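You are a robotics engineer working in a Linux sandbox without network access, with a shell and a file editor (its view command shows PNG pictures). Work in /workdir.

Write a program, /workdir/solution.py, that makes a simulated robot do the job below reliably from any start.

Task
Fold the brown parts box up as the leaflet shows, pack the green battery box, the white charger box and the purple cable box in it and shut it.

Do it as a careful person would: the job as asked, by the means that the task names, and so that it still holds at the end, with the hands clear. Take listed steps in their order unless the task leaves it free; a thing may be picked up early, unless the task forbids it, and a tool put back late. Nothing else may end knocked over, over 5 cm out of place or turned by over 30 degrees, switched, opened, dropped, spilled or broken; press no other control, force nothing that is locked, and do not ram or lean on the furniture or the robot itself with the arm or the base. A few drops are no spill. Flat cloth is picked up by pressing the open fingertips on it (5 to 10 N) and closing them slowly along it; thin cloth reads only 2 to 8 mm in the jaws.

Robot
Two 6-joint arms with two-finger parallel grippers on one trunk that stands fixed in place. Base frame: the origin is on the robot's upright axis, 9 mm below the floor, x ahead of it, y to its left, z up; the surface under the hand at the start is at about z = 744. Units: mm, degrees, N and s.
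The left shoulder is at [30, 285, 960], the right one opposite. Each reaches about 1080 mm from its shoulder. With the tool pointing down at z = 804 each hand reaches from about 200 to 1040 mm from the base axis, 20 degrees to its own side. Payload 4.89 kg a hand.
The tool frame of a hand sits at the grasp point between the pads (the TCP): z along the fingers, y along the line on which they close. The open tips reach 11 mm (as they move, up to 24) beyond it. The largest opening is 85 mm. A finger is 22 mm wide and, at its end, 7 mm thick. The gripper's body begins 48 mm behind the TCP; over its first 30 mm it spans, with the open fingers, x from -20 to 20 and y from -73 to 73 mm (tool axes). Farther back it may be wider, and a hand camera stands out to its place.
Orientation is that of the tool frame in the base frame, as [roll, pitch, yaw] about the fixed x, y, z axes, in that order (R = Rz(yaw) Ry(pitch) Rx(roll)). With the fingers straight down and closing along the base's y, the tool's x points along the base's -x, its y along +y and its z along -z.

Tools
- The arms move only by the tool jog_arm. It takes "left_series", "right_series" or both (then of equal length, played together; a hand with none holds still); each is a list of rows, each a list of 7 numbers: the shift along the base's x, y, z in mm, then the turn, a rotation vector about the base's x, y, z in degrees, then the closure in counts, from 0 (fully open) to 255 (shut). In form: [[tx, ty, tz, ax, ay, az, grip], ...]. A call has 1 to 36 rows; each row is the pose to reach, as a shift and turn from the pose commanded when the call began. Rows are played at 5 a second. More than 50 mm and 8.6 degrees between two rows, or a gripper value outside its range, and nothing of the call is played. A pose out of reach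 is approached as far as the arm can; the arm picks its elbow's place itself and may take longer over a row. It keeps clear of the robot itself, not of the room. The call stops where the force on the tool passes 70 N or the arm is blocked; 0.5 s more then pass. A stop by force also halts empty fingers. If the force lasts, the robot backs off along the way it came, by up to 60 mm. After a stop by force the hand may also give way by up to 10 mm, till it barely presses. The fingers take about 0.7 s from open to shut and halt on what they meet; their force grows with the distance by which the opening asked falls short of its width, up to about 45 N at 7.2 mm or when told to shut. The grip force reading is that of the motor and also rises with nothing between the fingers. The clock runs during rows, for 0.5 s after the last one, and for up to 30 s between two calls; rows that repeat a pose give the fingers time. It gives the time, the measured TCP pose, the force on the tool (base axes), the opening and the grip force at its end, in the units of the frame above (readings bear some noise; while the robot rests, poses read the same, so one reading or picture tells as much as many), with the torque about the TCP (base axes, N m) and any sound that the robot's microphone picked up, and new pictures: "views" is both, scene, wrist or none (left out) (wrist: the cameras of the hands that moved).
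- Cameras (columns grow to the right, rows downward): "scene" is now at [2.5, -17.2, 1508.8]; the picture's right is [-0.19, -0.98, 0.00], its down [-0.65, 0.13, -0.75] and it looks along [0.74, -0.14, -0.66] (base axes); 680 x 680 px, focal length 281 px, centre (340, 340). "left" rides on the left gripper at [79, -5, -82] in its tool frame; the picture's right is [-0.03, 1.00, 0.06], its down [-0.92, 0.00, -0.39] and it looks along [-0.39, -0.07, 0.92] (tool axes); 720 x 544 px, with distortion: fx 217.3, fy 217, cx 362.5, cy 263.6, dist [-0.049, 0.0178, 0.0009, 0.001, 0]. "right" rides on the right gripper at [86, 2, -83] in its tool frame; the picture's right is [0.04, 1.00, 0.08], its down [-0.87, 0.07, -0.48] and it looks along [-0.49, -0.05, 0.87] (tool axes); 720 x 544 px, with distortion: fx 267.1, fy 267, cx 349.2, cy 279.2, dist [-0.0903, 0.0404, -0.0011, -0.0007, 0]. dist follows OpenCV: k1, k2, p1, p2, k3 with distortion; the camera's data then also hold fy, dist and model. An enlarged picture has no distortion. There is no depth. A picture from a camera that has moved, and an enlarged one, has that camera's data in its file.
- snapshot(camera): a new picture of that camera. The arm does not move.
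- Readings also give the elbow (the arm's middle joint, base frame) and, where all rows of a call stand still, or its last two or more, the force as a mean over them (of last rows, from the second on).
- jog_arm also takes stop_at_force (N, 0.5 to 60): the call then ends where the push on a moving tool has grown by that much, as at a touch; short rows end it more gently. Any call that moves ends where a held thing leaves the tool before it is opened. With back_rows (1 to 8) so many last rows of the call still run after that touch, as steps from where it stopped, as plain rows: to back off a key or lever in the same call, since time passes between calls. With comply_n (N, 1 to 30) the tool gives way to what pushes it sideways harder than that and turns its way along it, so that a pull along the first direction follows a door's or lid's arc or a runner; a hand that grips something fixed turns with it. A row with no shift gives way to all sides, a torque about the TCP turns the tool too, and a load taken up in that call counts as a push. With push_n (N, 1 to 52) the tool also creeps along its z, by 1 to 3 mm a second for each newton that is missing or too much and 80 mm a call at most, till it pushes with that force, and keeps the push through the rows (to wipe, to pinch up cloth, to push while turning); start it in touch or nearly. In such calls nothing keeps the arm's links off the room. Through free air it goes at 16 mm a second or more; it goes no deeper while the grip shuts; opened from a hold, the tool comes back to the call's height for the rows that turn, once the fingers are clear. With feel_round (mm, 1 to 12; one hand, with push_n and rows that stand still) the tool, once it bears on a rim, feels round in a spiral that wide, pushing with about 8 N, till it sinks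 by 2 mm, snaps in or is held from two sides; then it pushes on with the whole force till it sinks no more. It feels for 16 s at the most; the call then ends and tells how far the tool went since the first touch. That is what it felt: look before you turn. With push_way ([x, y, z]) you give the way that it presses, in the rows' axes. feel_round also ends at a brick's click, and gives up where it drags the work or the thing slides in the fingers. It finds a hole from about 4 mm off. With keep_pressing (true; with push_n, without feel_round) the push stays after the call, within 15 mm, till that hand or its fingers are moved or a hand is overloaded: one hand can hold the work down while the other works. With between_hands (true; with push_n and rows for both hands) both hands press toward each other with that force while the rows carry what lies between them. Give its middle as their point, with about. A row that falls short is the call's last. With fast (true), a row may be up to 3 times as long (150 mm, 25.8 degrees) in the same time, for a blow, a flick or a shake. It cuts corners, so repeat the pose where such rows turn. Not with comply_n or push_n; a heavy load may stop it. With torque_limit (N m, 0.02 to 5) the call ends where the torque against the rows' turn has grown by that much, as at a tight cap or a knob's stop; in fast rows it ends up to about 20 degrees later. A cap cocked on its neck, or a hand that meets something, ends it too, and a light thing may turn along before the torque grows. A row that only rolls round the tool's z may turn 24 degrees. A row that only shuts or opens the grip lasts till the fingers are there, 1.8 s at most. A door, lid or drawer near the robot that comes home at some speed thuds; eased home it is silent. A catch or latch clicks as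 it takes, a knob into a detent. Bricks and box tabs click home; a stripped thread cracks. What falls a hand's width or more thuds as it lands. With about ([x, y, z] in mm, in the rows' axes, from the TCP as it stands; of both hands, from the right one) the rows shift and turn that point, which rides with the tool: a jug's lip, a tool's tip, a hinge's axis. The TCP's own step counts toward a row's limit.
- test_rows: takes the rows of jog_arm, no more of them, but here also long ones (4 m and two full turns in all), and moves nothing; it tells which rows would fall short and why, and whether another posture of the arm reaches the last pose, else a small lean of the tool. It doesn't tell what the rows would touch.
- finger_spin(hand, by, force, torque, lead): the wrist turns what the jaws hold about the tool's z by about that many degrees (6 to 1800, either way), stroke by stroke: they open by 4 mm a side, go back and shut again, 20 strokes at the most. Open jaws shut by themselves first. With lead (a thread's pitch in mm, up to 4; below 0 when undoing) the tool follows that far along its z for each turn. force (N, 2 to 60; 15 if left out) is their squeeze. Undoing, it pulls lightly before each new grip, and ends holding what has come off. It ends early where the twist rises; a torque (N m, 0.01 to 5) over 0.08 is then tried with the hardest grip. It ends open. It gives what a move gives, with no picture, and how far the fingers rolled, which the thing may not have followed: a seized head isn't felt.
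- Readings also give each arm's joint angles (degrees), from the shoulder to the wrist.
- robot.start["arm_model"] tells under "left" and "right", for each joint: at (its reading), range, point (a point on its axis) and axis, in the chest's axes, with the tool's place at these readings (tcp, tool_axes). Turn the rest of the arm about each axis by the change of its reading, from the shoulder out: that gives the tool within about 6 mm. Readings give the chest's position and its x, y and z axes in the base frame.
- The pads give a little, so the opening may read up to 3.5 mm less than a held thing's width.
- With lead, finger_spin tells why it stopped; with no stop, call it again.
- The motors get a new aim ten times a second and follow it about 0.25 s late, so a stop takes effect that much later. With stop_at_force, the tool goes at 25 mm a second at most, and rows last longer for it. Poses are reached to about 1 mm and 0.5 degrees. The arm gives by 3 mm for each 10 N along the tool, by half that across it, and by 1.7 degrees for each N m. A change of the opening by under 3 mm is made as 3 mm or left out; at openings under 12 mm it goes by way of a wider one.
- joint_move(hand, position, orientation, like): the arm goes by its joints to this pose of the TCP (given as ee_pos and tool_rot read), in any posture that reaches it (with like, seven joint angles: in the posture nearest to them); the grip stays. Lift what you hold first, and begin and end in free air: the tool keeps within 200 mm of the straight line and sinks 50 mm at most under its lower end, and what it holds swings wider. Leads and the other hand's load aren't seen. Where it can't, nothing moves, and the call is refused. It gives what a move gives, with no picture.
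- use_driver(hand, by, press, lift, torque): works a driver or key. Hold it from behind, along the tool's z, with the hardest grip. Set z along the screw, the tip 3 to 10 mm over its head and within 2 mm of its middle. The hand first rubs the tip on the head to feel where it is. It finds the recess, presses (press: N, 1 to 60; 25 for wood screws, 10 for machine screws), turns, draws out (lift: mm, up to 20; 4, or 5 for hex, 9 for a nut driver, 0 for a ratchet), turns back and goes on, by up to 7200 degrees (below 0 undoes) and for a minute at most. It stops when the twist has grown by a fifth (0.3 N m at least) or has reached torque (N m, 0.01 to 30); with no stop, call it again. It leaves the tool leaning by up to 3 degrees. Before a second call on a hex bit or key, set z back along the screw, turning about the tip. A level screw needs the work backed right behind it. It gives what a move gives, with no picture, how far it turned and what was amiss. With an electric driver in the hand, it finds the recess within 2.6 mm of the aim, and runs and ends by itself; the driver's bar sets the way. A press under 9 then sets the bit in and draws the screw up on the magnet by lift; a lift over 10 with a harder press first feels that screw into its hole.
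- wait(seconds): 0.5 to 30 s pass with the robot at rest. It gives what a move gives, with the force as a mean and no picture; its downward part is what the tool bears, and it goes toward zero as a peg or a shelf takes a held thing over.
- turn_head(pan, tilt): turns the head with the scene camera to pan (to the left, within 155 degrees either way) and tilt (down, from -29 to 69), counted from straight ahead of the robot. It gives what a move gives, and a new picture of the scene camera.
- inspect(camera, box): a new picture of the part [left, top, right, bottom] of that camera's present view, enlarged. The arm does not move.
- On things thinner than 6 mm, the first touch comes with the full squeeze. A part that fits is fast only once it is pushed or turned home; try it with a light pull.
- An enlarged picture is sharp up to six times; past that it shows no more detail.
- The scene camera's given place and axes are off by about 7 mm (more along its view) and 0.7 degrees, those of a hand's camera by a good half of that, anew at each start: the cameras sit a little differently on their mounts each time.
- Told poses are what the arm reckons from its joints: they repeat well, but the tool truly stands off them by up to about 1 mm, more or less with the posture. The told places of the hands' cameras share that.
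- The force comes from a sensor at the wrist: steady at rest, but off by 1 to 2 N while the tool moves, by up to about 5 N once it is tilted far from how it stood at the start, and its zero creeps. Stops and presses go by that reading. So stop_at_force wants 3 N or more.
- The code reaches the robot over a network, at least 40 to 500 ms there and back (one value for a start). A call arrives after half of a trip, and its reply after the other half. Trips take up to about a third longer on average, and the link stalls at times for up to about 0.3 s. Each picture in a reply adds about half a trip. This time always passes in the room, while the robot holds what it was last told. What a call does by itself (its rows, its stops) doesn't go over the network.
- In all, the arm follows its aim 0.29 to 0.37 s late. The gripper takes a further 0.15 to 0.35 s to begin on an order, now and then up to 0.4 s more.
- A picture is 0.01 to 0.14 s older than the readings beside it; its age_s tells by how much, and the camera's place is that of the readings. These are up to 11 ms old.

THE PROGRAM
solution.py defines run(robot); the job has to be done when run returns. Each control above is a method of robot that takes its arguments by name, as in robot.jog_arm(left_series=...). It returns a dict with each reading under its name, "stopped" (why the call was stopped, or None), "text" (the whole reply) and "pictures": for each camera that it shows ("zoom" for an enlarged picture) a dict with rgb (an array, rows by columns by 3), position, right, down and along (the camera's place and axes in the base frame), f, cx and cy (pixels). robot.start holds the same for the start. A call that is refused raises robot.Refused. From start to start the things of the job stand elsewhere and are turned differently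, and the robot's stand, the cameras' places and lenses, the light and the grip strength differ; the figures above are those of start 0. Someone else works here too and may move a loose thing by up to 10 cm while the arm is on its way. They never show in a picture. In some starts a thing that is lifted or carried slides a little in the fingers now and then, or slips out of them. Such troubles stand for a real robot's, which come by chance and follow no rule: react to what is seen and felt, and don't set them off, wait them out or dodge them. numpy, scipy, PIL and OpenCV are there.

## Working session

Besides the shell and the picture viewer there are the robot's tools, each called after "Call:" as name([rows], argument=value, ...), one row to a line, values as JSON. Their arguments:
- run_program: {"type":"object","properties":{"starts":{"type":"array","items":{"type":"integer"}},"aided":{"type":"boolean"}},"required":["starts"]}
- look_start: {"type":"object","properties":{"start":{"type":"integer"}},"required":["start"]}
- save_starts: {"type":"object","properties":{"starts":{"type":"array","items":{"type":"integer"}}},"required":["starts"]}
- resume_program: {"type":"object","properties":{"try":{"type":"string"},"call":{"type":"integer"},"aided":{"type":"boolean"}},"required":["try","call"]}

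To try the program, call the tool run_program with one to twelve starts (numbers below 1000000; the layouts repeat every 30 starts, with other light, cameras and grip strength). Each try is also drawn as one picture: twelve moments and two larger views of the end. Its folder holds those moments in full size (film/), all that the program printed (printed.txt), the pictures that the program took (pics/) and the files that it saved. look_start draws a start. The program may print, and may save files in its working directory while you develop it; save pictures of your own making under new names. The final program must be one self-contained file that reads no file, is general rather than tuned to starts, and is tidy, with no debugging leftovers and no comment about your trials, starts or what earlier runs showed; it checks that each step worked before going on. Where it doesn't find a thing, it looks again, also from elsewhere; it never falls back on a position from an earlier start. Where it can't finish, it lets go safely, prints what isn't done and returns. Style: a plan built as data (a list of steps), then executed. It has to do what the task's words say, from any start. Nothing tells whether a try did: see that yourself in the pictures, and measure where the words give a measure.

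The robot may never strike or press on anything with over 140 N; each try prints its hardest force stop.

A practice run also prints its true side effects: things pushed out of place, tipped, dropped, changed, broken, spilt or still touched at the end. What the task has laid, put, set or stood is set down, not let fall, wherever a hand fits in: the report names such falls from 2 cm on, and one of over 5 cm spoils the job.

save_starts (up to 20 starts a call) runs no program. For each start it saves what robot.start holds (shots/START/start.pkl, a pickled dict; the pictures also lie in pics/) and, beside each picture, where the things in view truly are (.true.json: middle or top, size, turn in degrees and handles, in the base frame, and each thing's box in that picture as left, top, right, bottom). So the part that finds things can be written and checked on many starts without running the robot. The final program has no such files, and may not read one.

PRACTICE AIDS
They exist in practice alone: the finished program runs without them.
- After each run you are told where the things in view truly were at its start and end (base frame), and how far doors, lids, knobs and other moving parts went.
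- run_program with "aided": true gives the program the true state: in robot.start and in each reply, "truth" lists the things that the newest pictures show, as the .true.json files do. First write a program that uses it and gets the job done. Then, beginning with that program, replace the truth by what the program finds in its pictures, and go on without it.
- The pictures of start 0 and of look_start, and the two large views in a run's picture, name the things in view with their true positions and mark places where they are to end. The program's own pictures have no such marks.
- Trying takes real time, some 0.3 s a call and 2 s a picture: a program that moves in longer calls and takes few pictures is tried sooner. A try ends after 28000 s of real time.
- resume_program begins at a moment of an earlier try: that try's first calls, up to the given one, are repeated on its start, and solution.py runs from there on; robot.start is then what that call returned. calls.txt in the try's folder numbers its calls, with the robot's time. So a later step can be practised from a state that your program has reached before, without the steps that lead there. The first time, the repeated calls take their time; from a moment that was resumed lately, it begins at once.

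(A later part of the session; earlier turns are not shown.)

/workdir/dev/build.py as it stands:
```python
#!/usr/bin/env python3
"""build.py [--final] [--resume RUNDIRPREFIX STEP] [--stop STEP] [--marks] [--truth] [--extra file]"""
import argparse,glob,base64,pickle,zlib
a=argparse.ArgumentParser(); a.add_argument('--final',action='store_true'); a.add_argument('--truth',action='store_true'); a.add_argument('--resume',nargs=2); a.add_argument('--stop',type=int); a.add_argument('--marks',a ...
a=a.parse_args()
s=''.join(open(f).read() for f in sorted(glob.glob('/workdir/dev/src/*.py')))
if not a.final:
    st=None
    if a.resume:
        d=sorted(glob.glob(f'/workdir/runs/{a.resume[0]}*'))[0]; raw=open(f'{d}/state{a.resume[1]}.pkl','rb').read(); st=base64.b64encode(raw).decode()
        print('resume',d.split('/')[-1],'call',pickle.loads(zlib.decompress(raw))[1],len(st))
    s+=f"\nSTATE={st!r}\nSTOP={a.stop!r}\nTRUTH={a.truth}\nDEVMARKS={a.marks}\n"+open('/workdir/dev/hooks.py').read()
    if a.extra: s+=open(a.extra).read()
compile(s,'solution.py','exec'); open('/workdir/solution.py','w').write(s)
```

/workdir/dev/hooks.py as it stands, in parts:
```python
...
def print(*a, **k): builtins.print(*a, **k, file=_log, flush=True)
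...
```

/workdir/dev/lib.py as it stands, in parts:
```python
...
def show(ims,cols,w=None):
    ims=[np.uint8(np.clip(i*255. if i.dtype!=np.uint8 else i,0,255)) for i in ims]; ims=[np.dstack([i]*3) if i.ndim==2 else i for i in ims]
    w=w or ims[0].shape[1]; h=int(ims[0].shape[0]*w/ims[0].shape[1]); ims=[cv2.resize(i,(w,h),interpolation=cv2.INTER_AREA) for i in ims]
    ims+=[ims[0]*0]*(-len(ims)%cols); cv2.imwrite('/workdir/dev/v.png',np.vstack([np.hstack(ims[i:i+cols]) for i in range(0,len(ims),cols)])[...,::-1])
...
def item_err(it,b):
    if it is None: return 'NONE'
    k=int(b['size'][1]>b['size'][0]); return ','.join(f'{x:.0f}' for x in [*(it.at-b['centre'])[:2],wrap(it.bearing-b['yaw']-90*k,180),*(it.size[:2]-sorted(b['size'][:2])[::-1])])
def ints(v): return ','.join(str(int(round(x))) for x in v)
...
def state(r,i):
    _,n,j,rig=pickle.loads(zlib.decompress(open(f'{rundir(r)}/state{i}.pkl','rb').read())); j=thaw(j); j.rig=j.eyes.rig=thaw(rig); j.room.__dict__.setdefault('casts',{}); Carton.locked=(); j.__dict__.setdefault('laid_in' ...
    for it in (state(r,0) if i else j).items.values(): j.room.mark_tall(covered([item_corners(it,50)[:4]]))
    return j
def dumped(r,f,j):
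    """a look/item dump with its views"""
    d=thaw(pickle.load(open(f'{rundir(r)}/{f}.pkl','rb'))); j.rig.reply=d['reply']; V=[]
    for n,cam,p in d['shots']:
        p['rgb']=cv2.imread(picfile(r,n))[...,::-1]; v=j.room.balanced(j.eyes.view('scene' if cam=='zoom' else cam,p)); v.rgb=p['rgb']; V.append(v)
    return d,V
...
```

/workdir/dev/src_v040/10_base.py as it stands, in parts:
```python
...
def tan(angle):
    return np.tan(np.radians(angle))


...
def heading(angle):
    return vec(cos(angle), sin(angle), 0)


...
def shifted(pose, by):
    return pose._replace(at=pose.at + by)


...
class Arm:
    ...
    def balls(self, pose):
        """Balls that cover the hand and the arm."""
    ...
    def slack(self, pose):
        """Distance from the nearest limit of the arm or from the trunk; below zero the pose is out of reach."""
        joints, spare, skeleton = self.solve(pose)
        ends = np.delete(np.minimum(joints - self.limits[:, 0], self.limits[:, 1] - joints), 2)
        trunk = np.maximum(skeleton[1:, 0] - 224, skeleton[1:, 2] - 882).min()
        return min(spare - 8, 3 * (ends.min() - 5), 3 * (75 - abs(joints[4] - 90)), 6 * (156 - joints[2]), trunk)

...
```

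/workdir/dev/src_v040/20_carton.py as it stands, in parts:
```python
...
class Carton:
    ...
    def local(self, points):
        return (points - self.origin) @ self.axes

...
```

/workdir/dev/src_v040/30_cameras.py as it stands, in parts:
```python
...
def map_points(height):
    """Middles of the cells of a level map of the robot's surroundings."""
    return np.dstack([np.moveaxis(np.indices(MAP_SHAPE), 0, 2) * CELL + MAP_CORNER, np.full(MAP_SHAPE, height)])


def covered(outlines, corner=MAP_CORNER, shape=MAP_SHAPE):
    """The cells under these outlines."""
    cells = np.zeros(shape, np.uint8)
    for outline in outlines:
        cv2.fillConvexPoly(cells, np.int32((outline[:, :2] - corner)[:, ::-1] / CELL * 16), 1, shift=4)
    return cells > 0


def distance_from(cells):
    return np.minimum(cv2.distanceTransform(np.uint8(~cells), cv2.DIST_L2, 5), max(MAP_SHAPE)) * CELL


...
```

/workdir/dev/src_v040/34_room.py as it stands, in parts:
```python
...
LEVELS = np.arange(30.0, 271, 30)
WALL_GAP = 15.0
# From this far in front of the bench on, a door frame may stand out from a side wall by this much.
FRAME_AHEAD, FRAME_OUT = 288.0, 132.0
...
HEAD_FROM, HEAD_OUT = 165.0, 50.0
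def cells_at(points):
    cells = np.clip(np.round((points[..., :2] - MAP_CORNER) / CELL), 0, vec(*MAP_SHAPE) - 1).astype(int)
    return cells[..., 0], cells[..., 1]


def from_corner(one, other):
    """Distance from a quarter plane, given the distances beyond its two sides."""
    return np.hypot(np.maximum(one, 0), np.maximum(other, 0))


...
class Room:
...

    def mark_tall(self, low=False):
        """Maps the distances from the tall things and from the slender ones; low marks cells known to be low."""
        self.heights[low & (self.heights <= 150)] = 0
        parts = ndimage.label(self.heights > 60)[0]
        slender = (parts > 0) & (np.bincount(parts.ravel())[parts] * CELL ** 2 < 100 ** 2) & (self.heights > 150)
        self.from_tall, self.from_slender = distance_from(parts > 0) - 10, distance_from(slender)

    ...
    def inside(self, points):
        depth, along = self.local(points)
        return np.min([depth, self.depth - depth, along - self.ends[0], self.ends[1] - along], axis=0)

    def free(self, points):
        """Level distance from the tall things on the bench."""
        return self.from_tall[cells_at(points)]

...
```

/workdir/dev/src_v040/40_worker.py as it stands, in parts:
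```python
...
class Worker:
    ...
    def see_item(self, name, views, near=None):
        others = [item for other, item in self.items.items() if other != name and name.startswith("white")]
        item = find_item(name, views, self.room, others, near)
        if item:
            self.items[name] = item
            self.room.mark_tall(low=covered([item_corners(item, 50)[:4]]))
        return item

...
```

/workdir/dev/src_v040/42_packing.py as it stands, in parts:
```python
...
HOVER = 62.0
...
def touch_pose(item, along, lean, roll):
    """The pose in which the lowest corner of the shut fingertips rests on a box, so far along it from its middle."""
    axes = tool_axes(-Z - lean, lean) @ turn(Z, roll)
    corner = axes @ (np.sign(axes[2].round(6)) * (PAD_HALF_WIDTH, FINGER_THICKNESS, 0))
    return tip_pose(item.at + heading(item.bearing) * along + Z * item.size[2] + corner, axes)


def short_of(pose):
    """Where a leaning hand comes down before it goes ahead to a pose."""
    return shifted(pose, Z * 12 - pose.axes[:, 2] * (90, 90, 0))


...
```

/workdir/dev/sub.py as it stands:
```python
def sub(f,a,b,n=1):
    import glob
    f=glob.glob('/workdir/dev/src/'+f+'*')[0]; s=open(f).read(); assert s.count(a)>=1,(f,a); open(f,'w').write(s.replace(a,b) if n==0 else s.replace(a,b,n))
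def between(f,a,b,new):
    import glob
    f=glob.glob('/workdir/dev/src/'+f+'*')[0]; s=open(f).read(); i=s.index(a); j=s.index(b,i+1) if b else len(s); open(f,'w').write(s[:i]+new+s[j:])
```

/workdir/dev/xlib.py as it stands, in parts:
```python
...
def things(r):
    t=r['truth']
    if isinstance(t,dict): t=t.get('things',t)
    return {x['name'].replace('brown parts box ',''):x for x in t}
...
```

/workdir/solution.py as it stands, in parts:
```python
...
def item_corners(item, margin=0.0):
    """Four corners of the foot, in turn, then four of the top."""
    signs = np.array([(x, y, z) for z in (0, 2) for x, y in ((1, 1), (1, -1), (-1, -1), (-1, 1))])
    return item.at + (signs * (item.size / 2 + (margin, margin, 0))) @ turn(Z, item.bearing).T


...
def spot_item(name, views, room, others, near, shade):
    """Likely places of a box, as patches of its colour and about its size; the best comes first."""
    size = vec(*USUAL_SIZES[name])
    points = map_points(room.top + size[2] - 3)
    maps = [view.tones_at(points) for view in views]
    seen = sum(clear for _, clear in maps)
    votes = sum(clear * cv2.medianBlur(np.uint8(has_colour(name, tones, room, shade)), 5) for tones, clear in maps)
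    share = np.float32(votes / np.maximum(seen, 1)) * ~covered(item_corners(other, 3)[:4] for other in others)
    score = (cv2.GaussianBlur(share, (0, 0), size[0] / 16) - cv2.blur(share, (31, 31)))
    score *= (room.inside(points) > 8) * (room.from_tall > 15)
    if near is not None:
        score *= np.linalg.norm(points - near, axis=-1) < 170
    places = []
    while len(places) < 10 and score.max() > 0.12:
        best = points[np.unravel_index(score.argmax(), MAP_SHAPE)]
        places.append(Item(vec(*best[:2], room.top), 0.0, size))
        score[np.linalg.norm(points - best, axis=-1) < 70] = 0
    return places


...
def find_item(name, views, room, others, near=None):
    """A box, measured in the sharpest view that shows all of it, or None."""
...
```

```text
truly, parts that move: brown parts box inner wall turns from 90 (shut) to 0 (open) degrees: -0 at the start, -0 to 102.2 on the way, 90 at the end; brown parts box right front ear turns from 90 (shut) to 0 (open) degrees: -0 at the start, -20.3 to 139.8 on the way, 89.6 at the end; brown parts box wall top turns from 90 (shut) to 0 (open) degrees: -0 at the start, -0 to 116.3 on the way, 89.2 at the end; brown parts box front wall turns from 90 (shut) to 0 (open) degrees: -0 at the start, -0 to 96.7 on the way, 89.5 at the end; brown parts box right lid wing turns from 90 (shut) to 0 (open) degrees: 0 at the start, 0 to 169.9 on the way, 89.6 at the end; brown parts box right side turns from 90 (shut) to 0 (open) degrees: 0 at the start, 0 to 147.2 on the way, 89.4 at the end; brown parts box left front ear turns from 90 (shut) to 0 (open) degrees: -0 at the start, -27.1 to 139.3 on the way, 89.6 at the end; brown parts box right back ear turns from 90 (shut) to 0 (open) degrees: 0 at the start, -20.3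 to 170.1 on the way, 89.5 at the end
The carton is folded, packed and shut.

start 116: the program ran to its end; ended at 659 s after 441 calls; force stops 0; side effects: order hangs over the edge; picture: runs/040_start116/film.png
truly, at the start (base frame, mm): brown parts box middle [580.0, 494.0, 742.0], turned -123.0 degrees; green battery box middle [984.0, 190.0, 749.0], turned -98.0 degrees; brown parts box inside top [581.0, 493.0, 743.0], turned -123.0 degrees; white charger box middle [711.0, 199.0, 754.0], turned -164.0 degrees; purple cable box middle [505.0, 732.0, 750.0], turned 120.0 degrees; brown parts box front wall middle [491.0, 551.0, 742.0], turned to -0.0 degrees (shut 90.0, open 0.0); brown parts box wall top middle [467.0, 567.0, 742.0], turned to -0.0 degrees (shut 90.0, open 0.0); brown parts box left front ear middle [559.0, 658.0, 742.0], turned to -0.0 degrees (shut 90.0, open 0.0); brown parts box inner wall middle [444.0, 582.0, 742.0], turned to -0.0 degrees (shut 90.0, open 0.0); brown parts box left side middle [649.0, 600.0, 742.0], turned to 0.0 degrees (shut 90.0, open 0.0); brown parts box right front ear middle [422.0, 445.0, 742.0], turned to -0.0 degrees (shut 90.0, open 0.0); brown parts box back wall middle [669.0, 436.0, 742.0], turned to -0.0 degrees (shut 90.0, open 0.0); brown parts box right side middle [511.0, 387.0, 742.0], turned to 0.0 degrees (shut 90.0, open 0.0); brown parts box left back ear middle [737.0, 543.0, 742.0], turned to 0.0 degrees (shut 90.0, open 0.0); brown parts box right back ear middle [599.0, 330.0, 742.0], turned to 0.0 degrees (shut 90.0, open 0.0); brown parts box lid middle [754.0, 381.0, 742.0], turned to 0.0 degrees (shut 90.0, open 0.0)
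truly, at the end (base frame, mm): brown parts box middle [617.0, 325.0, 742.0], turned -135.0 degrees; green battery box middle [629.0, 792.0, 749.0], turned -51.0 degrees; brown parts box inside top [618.0, 324.0, 743.0], turned -135.0 degrees; white charger box middle [387.0, 648.0, 754.0], turned -142.0 degrees; purple cable box middle [505.0, 732.0, 750.0], turned 120.0 degrees; brown parts box right lid wing middle [684.0, 92.0, 742.0], turned to 0.1 degrees (shut 90.0, open 0.0); brown parts box right back ear middle [602.0, 161.0, 742.0], turned to -0.0 degrees (shut 90.0, open 0.0); brown parts box inner wall middle [502.0, 439.0, 742.0], turned to -0.0 degrees (shut 90.0, open 0.0); brown parts box lid middle [764.0, 179.0, 742.0], turned to 0.0 degrees (shut 90.0, open 0.0); brown parts box wall top middle [522.0, 420.0, 742.0], turned to 0.2 degrees (shut 90.0, open 0.0); brown parts box right front ear middle [452.0, 310.0, 742.0], turned to 0.0 degrees (shut 90.0, open 0.0); brown parts box lid flap middle [834.0, 110.0, 742.0], turned to 0.0 degrees (shut 90.0, open 0.0); brown parts box front wall middle [542.0, 400.0, 742.0], turned to -0.0 degrees (shut 90.0, open 0.0); brown parts box back wall middle [692.0, 251.0, 742.0], turned to -0.0 degrees (shut 90.0, open 0.0); brown parts box right side middle [528.0, 235.0, 742.0], turned to 0.0 degrees (shut 90.0, open 0.0); brown parts box left lid wing middle [850.0, 260.0, 742.0], turned to 0.1 degrees (shut 90.0, open 0.0)
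truly, parts that move: brown parts box front wall turns from 90 (shut) to 0 (open) degrees: -0 at the start, -0 to -0 on the way, -0 at the end; brown parts box wall top turns from 90 (shut) to 0 (open) degrees: -0 at the start, -0 to 0.2 on the way, 0.2 at the end; brown parts box left front ear turns from 90 (shut) to 0 (open) degrees: -0 at the start, -0 to 0.1 on the way, 0 at the end; brown parts box inner wall turns from 90 (shut) to 0 (open) degrees: -0 at the start, -0 to -0 on the way, -0 at the end; brown parts box left side turns from 90 (shut) to 0 (open) degrees: 0 at the start, 0 to 0 on the way, 0 at the end; brown parts box right front ear turns from 90 (shut) to 0 (open) degrees: -0 at the start, -0 to -0 on the way, 0 at the end; brown parts box back wall turns from 90 (shut) to 0 (open) degrees: -0 at the start, -0.2 to -0 on the way, -0 at the end; brown parts box right side turns from 90 (shut) to 0 (open) degrees: 0 at the start, 0 to 0 on the way, 0 at the end
slide the blank there: the blank does not come to the bench's edge
slide the blank there: the blank does not come to the bench's edge
slide the blank there: the blank does not come to the bench's edge
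Not done: slide the blank there; clear the room round it; break the far side's crease; fold the near side up; fold the far side up; turn the near front ear in; turn the far front ear in; choose a place for the front wall; clear the way there; slide the carton there; break the inner wall's creases; fold the front wall up; choose a place for the tray; clear the way there; slide the carton there; roll the inner wall over the ears; press its tabs home till they click; turn the near back ear in; turn the far back ear in; choose a place for the lid; clear the way there; slide the carton there; fold the back wall up; fold the far wing; fold the flap; fold the near wing; stand the carton on the bench; pack the green battery box; pack the white charger box; pack the purple cable box; see that all three lie in the carton; shut the lid with its wings and flap inside
```

```bash
cd /workdir/runs && for d in 040*; do echo "== $d: $(tr '\n' '|' < $d/printed.txt | cut -c1-400)"; done
```

```text
== 040_start116: slide the blank there: the blank does not come to the bench's edge|slide the blank there: the blank does not come to the bench's edge|slide the blank there: the blank does not come to the bench's edge|Not done: slide the blank there; clear the room round it; break the far side's crease; fold the near side up; fold the far side up; turn the near front ear in; turn the far front ear in; choose a pla
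== 040_start120: The carton is folded, packed and shut.|
== 040_start127: The carton is folded, packed and shut.|
== 040_start131: The carton is folded, packed and shut.|
== 040_start133: The carton is folded, packed and shut.|
== 040_start136: The carton is folded, packed and shut.|
== 040_start141: The carton is folded, packed and shut.|
== 040_start143: The carton is folded, packed and shut.|
== 040_start148: clear the way to the bench's edge: the green battery box is not in sight|clear the way to the bench's edge: the green battery box is not in sight|clear the way to the bench's edge: the green battery box is not in sight|Not done: clear the way to the bench's edge; slide the blank there; clear the room round it; break the far side's crease; fold the near side up; fold the far side up; turn the near 
== 040_start152: pack the green battery box: no hand gets at the green battery box|pack the green battery box: no hand gets at the green battery box|pack the green battery box: no hand gets at the green battery box|Not done: pack the green battery box; pack the white charger box; pack the purple cable box; see that all three lie in the carton; shut the lid with its wings and flap inside|
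```

```bash
cd /workdir/dev; ls ../runs/040_start148/pics | head -30 | tr '\n' ' '; tail -n 8 lib.py; cat > /tmp/t.py <<'E'
exec(open('/workdir/dev/lib.py').read())
F=sorted(glob.glob('/workdir/runs/040_start148/pics/*.png'))
print([f.split('/')[-1] for f in F[:12]])
show([cv2.imread(f)[...,::-1] for f in (F[3],F[7],F[8])],3,450)
E
python3 /tmp/t.py
```

```text
000_left.json 000_left.png 000_right.json 000_right.png 000_scene.json 000_scene.png 002_left.json 002_left.png 003_right.json 003_right.png 006_left.json 006_left.png 007_right.json 007_right.png 008_zoom.json 008_zoom.png 013_zoom.json 013_zoom.png 015_left.json 015_left.png 016_right.json 016_right.png 020_left.json 020_left.png 021_right.json 021_right.png 022_zoom.json 022_zoom.png 023_zoom.json 023_zoom.png     d=thaw(pickle.load(open(f'{rundir(r)}/{f}.pkl','rb'))); j.rig.reply=d['reply']; V=[]
    for n,cam,p in d['shots']:
        p['rgb']=cv2.imread(picfile(r,n))[...,::-1]; v=j.room.balanced(j.eyes.view('scene' if cam=='zoom' else cam,p)); v.rgb=p['rgb']; V.append(v)
    return d,V
def picfile(r,n):
    calls=[int(l.split()[0]) for l in open(rundir(r)+'/calls.txt') if l.split()[-1] in('inspect','snapshot','turn_head')]
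    files=sorted(glob.glob(rundir(r)+'/pics/*.png'),key=lambda f:int(f.split('/')[-1].split('_')[0]))
    return files[calls.index(n)-len(calls)]
['000_left.png', '000_right.png', '000_scene.png', '002_left.png', '003_right.png', '006_left.png', '007_right.png', '008_zoom.png', '013_zoom.png', '015_left.png', '016_right.png', '020_left.png']
```

View /workdir/dev/v.png

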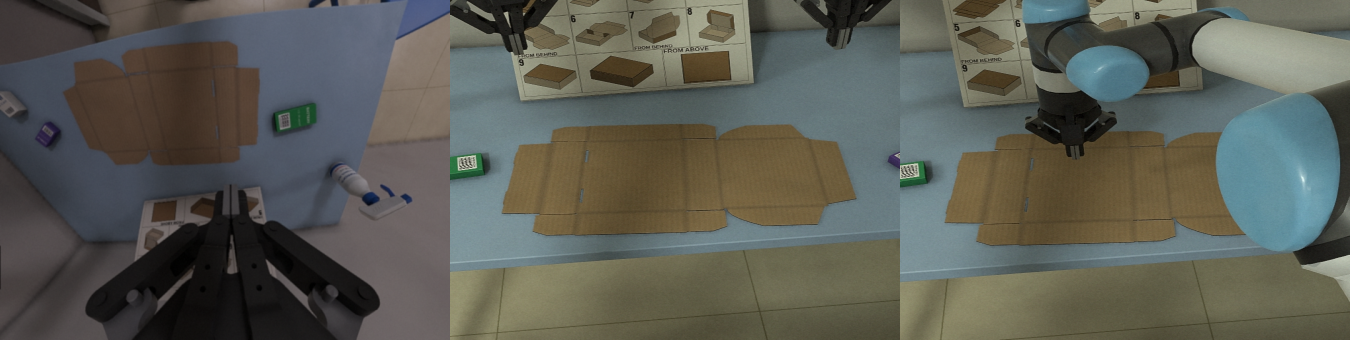

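```bash
cd /workdir/dev; python3 build.py
```

```text
(no output)
```

Call:
run_program(starts=[148,152], aided=true)

```text
start 148: the program ran to its end; ended at 166 s after 111 calls; force stops 0; side effects: none; picture: runs/041_start148/film.png
truly, at the start (base frame, mm): brown parts box middle [758.0, 49.0, 731.0], turned 179.0 degrees; green battery box middle [787.0, 334.0, 739.0], turned 11.0 degrees; brown parts box inside top [758.0, 48.0, 732.0], turned 179.0 degrees; white charger box middle [681.0, -449.0, 741.0], turned 109.0 degrees; purple cable box middle [773.0, -392.0, 739.0], turned -149.0 degrees; brown parts box right front ear middle [634.0, 159.0, 731.0], turned to -0.0 degrees (shut 90.0, open 0.0); brown parts box right side middle [631.0, 52.0, 731.0], turned to 0.0 degrees (shut 90.0, open 0.0); brown parts box lid flap middle [751.0, -257.0, 731.0], turned to 0.0 degrees (shut 90.0, open 0.0); brown parts box right lid wing middle [635.0, -159.0, 731.0], turned to 0.0 degrees (shut 90.0, open 0.0); brown parts box inner wall middle [762.0, 211.0, 731.0], turned to -0.0 degrees (shut 90.0, open 0.0); brown parts box wall top middle [762.0, 183.0, 731.0], turned to -0.0 degrees (shut 90.0, open 0.0); brown parts box front wall middle [761.0, 155.0, 731.0], turned to -0.0 degrees (shut 90.0, open 0.0); brown parts box right back ear middle [629.0, -53.0, 731.0], turned to 0.0 degrees (shut 90.0, open 0.0); brown parts box lid middle [753.0, -159.0, 731.0], turned to 0.0 degrees (shut 90.0, open 0.0)
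truly, at the end (base frame, mm): brown parts box middle [759.0, 49.0, 731.0], turned 179.0 degrees; green battery box middle [787.0, 334.0, 739.0], turned 11.0 degrees; brown parts box inside top [759.0, 48.0, 732.0], turned 179.0 degrees; white charger box middle [681.0, -449.0, 741.0], turned 109.0 degrees; purple cable box middle [773.0, -392.0, 739.0], turned -149.0 degrees; brown parts box right lid wing middle [635.0, -159.0, 731.0], turned to 0.0 degrees (shut 90.0, open 0.0); brown parts box right back ear middle [629.0, -53.0, 731.0], turned to 0.0 degrees (shut 90.0, open 0.0); brown parts box right front ear middle [634.0, 159.0, 731.0], turned to 0.0 degrees (shut 90.0, open 0.0); brown parts box lid flap middle [751.0, -256.0, 731.0], turned to 0.0 degrees (shut 90.0, open 0.0); brown parts box lid middle [753.0, -158.0, 731.0], turned to -0.0 degrees (shut 90.0, open 0.0); brown parts box back wall middle [756.0, -57.0, 731.0], turned to 0.0 degrees (shut 90.0, open 0.0); brown parts box inner wall middle [763.0, 211.0, 731.0], turned to -0.0 degrees (shut 90.0, open 0.0); brown parts box right side middle [631.0, 52.0, 731.0], turned to 0.0 degrees (shut 90.0, open 0.0); brown parts box wall top middle [762.0, 183.0, 731.0], turned to -0.0 degrees (shut 90.0, open 0.0); brown parts box front wall middle [761.0, 155.0, 731.0], turned to 0.0 degrees (shut 90.0, open 0.0); brown parts box left lid wing middle [871.0, -165.0, 731.0], turned to 0.0 degrees (shut 90.0, open 0.0)
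truly, parts that move: brown parts box right front ear turns from 90 (shut) to 0 (open) degrees: -0 at the start, -0 to -0 on the way, 0 at the end; brown parts box right side turns from 90 (shut) to 0 (open) degrees: 0 at the start, 0 to 0 on the way, 0 at the end; brown parts box lid flap turns from 90 (shut) to 0 (open) degrees: 0 at the start, 0 to 0 on the way, 0 at the end; brown parts box right lid wing turns from 90 (shut) to 0 (open) degrees: 0 at the start, 0 to 0 on the way, 0 at the end; brown parts box inner wall turns from 90 (shut) to 0 (open) degrees: -0 at the start, -0 to -0 on the way, -0 at the end; brown parts box wall top turns from 90 (shut) to 0 (open) degrees: -0 at the start, -0 to -0 on the way, -0 at the end; brown parts box front wall turns from 90 (shut) to 0 (open) degrees: -0 at the start, -0 to -0 on the way, 0 at the end; brown parts box right back ear turns from 90 (shut) to 0 (open) degrees: 0 at the start, 0 to 0 on the way, 0 at the end

start 152: the program ran to its end; ended at 671 s after 366 calls; force stops 0; side effects: none; picture: runs/041_start152/film.png
truly, at the start (base frame, mm): brown parts box middle [820.0, 94.0, 744.0], turned 153.0 degrees; green battery box middle [1077.0, -461.0, 750.0], turned 130.0 degrees; brown parts box inside top [820.0, 93.0, 745.0], turned 153.0 degrees; white charger box middle [832.0, -312.0, 755.0], turned 4.0 degrees; purple cable box middle [915.0, 362.0, 752.0], turned 51.0 degrees; alcohol spray bottle middle [878.0, -532.0, 846.0], turned 162.0 degrees; brown parts box right back ear middle [660.0, 57.0, 744.0], turned to 0.0 degrees (shut 90.0, open 0.0); brown parts box right side middle [707.0, 151.0, 744.0], turned to 0.0 degrees (shut 90.0, open 0.0); brown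 parts box lid flap middle [682.0, -179.0, 744.0], turned to 0.0 degrees (shut 90.0, open 0.0); brown parts box right lid wing middle [620.0, -42.0, 744.0], turned to 0.0 degrees (shut 90.0, open 0.0); brown parts box right front ear middle [755.0, 246.0, 744.0], turned to -0.0 degrees (shut 90.0, open 0.0); brown parts box left lid wing middle [830.0, -148.0, 744.0], turned to 0.0 degrees (shut 90.0, open 0.0); brown parts box lid middle [727.0, -92.0, 744.0], turned to -0.0 degrees (shut 90.0, open 0.0); brown parts box back wall middle [773.0, -1.0, 744.0], turned to -0.0 degrees (shut 90.0, open 0.0)
truly, at the end (base frame, mm): brown parts box middle [752.0, 246.0, 744.0], turned -174.0 degrees; green battery box middle [1077.0, -461.0, 750.0], turned 130.0 degrees; brown parts box inside top [752.0, 245.0, 745.0], turned -174.0 degrees; white charger box middle [845.0, -97.0, 755.0], turned 4.0 degrees; purple cable box middle [938.0, 359.0, 752.0], turned 94.0 degrees; brown parts box right lid wing middle [675.0, 53.0, 827.0], turned to 89.7 degrees (shut 90.0, open 0.0); brown parts box lid flap middle [780.0, -13.0, 866.0], turned to 50.5 degrees (shut 90.0, open 0.0); brown parts box lid middle [772.0, 56.0, 807.0], turned to -0.7 degrees (shut 90.0, open 0.0); brown parts box wall top middle [744.0, 323.0, 796.0], turned to 89.0 degrees (shut 90.0, open 0.0); brown parts box front wall middle [744.0, 325.0, 770.0], turned to 89.5 degrees (shut 90.0, open 0.0); brown parts box inner wall middle [744.0, 320.0, 770.0], turned to 90.2 degrees (shut 90.0, open 0.0); brown parts box right back ear middle [687.0, 162.0, 770.0], turned to 90.1 degrees (shut 90.0, open 0.0); brown parts box right side middle [651.0, 235.0, 770.0], turned to 89.2 degrees (shut 90.0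, open 0.0); brown parts box left lid wing middle [867.0, 73.0, 827.0], turned to 93.5 degrees (shut 90.0, open 0.0); brown parts box back wall middle [763.0, 144.0, 757.0], turned to 30.1 degrees (shut 90.0, open 0.0); brown parts box left back ear middle [834.0, 176.0, 770.0], turned to 87.7 degrees (shut 90.0, open 0.0)
truly, parts that move: brown parts box right back ear turns from 90 (shut) to 0 (open) degrees: 0 at the start, -20.4 to 171.2 on the way, 90.1 at the end; brown parts box right side turns from 90 (shut) to 0 (open) degrees: 0 at the start, 0 to 147.2 on the way, 89.2 at the end; brown parts box lid flap turns from 90 (shut) to 0 (open) degrees: 0 at the start, 0 to 98.8 on the way, 50.5 at the end; brown parts box right lid wing turns from 90 (shut) to 0 (open) degrees: 0 at the start, 0 to 167.7 on the way, 89.7 at the end; brown parts box right front ear turns from 90 (shut) to 0 (open) degrees: -0 at the start, -20.4 to 139.6 on the way, 89.6 at the end; brown parts box left lid wing turns from 90 (shut) to 0 (open) degrees: 0 at the start, 0 to 170.8 on the way, 93.5 at the end; brown parts box lid turns from 90 (shut) to 0 (open) degrees: -0 at the start, -1.9 to 0.2 on the way, -0.7 at the end; brown parts box back wall turns from 90 (shut) to 0 (open) degrees: -0 at the start, -0.4 to 90.5 on the way, 30.1 at the end
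```

```bash
cd /workdir/dev && ./logs 041 | cut -c1-900; cat hmap.py; python3 hmap.py 041_start148 041_start152
```

```text
== 041_start148 item 7 green NONE|item 7 green NONE|item 10 green NONE|item 10 green NONE|spot 624,63 -87 from 759,50 269 aside []|[1#13] item 19 green NONE|item 24 green NONE|item 31 green NONE|item 38 green NONE|clear the way to the bench's edge: the green battery box is not in sight|item 51 green NONE|item 56 green NONE|item 63 green NONE|item 70 green NONE|clear the way to the bench's edge: the green battery box is not in sight|item 83 green NONE|item 88 green NONE|item 95 green NONE|item 102 green NONE|clear the way to the bench's edge: the green battery box is not in sight|Not done: clear the way to the bench's edge; slide the blank there; clear the room round it; break the far side's crease; fold the near side up; fold 
== 041_start152 spot 681,211 -86 from 819,94 243 aside ['purpl']|[1#13] item 19 green NONE|item 24 green err -3,4,1,-2,-7|32 purple left 0 0 w37.0 got36.0 15.3N|[3#75] item 81 green NONE|item 86 green NONE|[5#111] look 125 a93 nfe=-7 nbe=-7|[6#125] look 141 a87 ffe=-11 fbe=-11|[7#141] look 156 a93 err 2,-1,0|[10#179] look 195 a91 wt=48!65|[12#224] STOP 230 stopped in row 11 (left hand): the force on the tool changed by as much as was a|[17#279] look 283 a90 err 2,-2,0|[20#318] slide 321 green|327 white right 90 0 w48.8 got47.5 15.2N|slide 339 green|pack the green battery box: no hand gets at the green battery box|slide 349 green|pack the green battery box: no hand gets at the green battery box|slide 359 green|pack the green battery box: no hand gets at the green battery box|Not done: pack the green battery box; pack the white charger box; pack the purple cable box; see that all three lie
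"""hmap.py RUN...: height maps of runs beside the head camera's view"""
exec(open('/workdir/dev/lib.py').read())
ims=[]
for r in sys.argv[1:]:
    j=state(r,0); R=j.room
    im=np.dstack([np.uint8(R.heights/270*255)]*3); im[R.bare&(R.heights==0)]=(0,0,110); im[(R.heights>60)]=np.c_[R.heights[R.heights>60]/270*255,np.zeros(((R.heights>60).sum(),2))]
    for it in j.items.values():
        q=(item_corners(it)[:4,:2]-MAP_CORNER)/CELL; cv2.polylines(im,[np.int32(q[:,::-1])],True,(0,255,0))
    im=im[::-1,::-1]; ims.append(cv2.resize(im,(500,int(500*im.shape[0]/im.shape[1]))))
    f=sorted(glob.glob(rundir(r)+'/pics/*scene.png'))[0]; s=cv2.imread(f)[...,::-1]; ims.append(cv2.resize(s[150:450,90:590],ims[-1].shape[1::-1]))
show(ims,2)
```

View /workdir/dev/v.png

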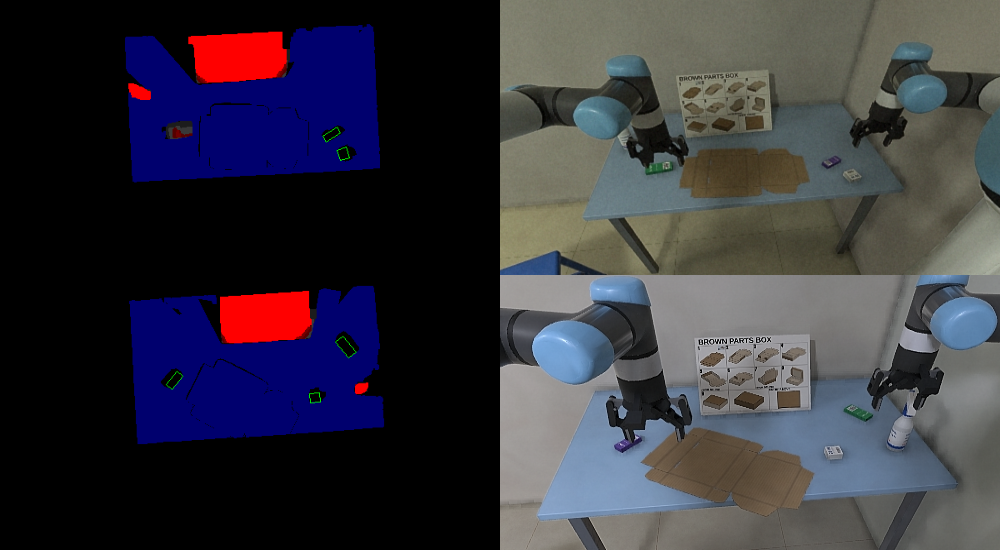

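```bash
cd /workdir/dev && cat > /tmp/e.py <<'E'
exec(open('/workdir/dev/sub.py').read())
sub('36','''    score *= (room.inside(points) > 8) * (room.from_tall > 15)
''','''    score *= room.inside(points) > 8
    if name.startswith("white"):
        score *= distance_from(room.heights > TALL) > 25
''')
sub('34','''WALL_GAP = 15.0
''','''# Only what maps higher than this is surely tall; a low box that few views see past maps higher than it is.
TALL = 150.0
WALL_GAP = 15.0
''')
between('34','    def mark_tall(','        parts = ndimage.label(self.heights > 60)','''    def mark_low(self, cells):
        """Takes a low thing on these cells, and its shadow, off the map of the tall things."""
        self.heights[distance_from(cells) < np.where(self.heights > TALL, 12, 55)] = 0
        self.mark_tall()

    def mark_tall(self):
        """Maps the distances from the tall things and from the slender ones among them."""
''')
sub('34','& (self.heights > 150)','& (self.heights > TALL)')
sub('40','self.room.mark_tall(low=covered([item_corners(item, 50)[:4]]))','self.room.mark_low(covered([item_corners(item)[:4]]))')
E
python3 /tmp/e.py; sed -i 's/j.room.mark_tall(covered(\[item_corners(it,50)\[:4\]\]))/j.room.mark_low(covered([item_corners(it)[:4]]))/' lib.py
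cat > /tmp/t.py <<'E'
exec(open('/workdir/dev/lib.py').read())
j=state('041_start148',0); d,V=dumped('041_start148','item019g',j); print(item_err(find_item('green battery box',V,j.room,[]),d['true']))
for r in ('041_start152','039_start122','033_start92','032_start62','031_start32'):
    j=state(r,0); R=j.room; it=j.items['green battery box']; arm=j.rig.arms['right']; out=[]
    for share in (0,1,-1):
      for lean in (45,50,54,57):
        for angle in range(96,200,4):
          for roll in (155,):
            p=touch_pose(it,share*(it.size[0]/2-18),heading(angle)*tan(lean),roll); s=arm.slack(p)
            if s<-12: continue
            B=np.vstack([arm.balls(q) for q in (p,shifted(p,Z*12),short_of(p),shifted(short_of(p),Z*HOVER))]); P=B[:,:3]; up=B[:,2]-R.top; depth,along=R.local(P); off=along-R.walls[0][1]
            G=[R.free(P),from_corner(R.from_slender[cells_at(P)]-HEAD_OUT,HEAD_FROM-up),np.where(B[:,3]>40,from_corner(up,-depth),999),off,from_corner(depth+FRAME_AHEAD,off-FRAME_OUT)]
            G=[(g-B[:,3]).min() for g in G]; out.append((min(s,*G),share,lean,angle,s,*G))
    sl=map_points(0)[R.from_slender==0]; sl=sl[sl[:,1]<-300]
    print(r,'item',ints([*it.at[:2],it.bearing,*it.size[:2]]),'bottle',ints([*sl.min(0)[:2],*sl.max(0)[:2]]),'| min,share,lean,angle,slack,foot,head,bench,wall,frame',ints(max(out)))
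E
python3 /tmp/t.py
```

```text
-1,-0,0,-2,-3
041_start152 item 1075,-460,40,99,44 bottle 848,-568,900,-508 | min,share,lean,angle,slack,foot,head,bench,wall,frame -3,-1,57,148,0,-3,5,25,97,70
039_start122 item 1079,-462,220,100,45 bottle 844,-576,904,-508 | min,share,lean,angle,slack,foot,head,bench,wall,frame -4,1,57,120,-3,3,-4,50,145,108
033_start92 item 1077,-462,219,100,43 bottle 856,-576,908,-520 | min,share,lean,angle,slack,foot,head,bench,wall,frame 3,1,57,152,9,13,3,24,87,63
032_start62 item 1077,-459,43,97,39 bottle 864,-576,908,-512 | min,share,lean,angle,slack,foot,head,bench,wall,frame 5,0,57,160,24,7,5,23,84,60
031_start32 item 1077,-464,220,99,42 bottle 868,-576,904,-520 | min,share,lean,angle,slack,foot,head,bench,wall,frame 8,0,57,156,16,8,14,23,88,64
```

```bash
cd /workdir/dev && wc -l src/*.py && ls ../ && ls ../runs 2>/dev/null | tail -30
```

```text
Run033: 10/11 shut OK; 92 (layout 2) FAILED: forearm leant 70-74 N (repeatedly) in the slide descent.
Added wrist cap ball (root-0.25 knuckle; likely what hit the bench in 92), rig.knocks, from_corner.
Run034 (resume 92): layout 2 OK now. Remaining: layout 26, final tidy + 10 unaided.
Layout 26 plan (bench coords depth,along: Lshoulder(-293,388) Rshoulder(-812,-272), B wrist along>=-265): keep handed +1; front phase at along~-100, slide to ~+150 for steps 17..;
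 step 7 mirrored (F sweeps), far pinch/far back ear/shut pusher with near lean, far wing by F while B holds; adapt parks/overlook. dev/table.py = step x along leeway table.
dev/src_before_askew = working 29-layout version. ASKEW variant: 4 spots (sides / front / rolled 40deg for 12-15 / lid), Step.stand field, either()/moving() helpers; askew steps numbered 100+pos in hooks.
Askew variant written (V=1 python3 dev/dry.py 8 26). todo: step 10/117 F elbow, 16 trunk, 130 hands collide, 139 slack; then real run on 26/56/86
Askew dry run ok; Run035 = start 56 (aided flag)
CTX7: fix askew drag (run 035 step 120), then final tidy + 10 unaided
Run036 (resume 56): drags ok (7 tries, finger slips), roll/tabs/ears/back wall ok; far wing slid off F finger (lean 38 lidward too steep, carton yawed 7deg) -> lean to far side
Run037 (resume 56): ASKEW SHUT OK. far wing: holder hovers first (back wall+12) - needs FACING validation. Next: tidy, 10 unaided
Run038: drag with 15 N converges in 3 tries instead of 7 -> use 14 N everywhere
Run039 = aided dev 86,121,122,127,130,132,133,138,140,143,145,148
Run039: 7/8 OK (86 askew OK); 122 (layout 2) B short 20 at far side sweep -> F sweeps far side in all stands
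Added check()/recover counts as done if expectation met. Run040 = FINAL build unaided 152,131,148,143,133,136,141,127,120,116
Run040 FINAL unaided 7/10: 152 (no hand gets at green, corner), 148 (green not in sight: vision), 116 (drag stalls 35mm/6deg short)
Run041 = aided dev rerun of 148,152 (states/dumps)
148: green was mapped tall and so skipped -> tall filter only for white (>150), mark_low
  320 src/10_base.py
  138 src/20_carton.py
  136 src/30_cameras.py
  148 src/32_fitting.py
  148 src/34_room.py
  103 src/36_goods.py
  134 src/40_worker.py
  299 src/42_packing.py
  420 src/44_folding.py
  142 src/50_plan.py
 1988 total
dev
pics
runs
shots
solution.py
start0
033_start59
033_start60
033_start68
033_start70
033_start92
034_start92
035_start56
036_start56
037_start56
038_start56
039_start121
039_start122
039_start130
039_start132
039_start138
039_start140
039_start145
039_start86
040_start116
040_start120
040_start127
040_start131
040_start133
040_start136
040_start141
040_start143
040_start148
040_start152
041_start148
041_start152
```

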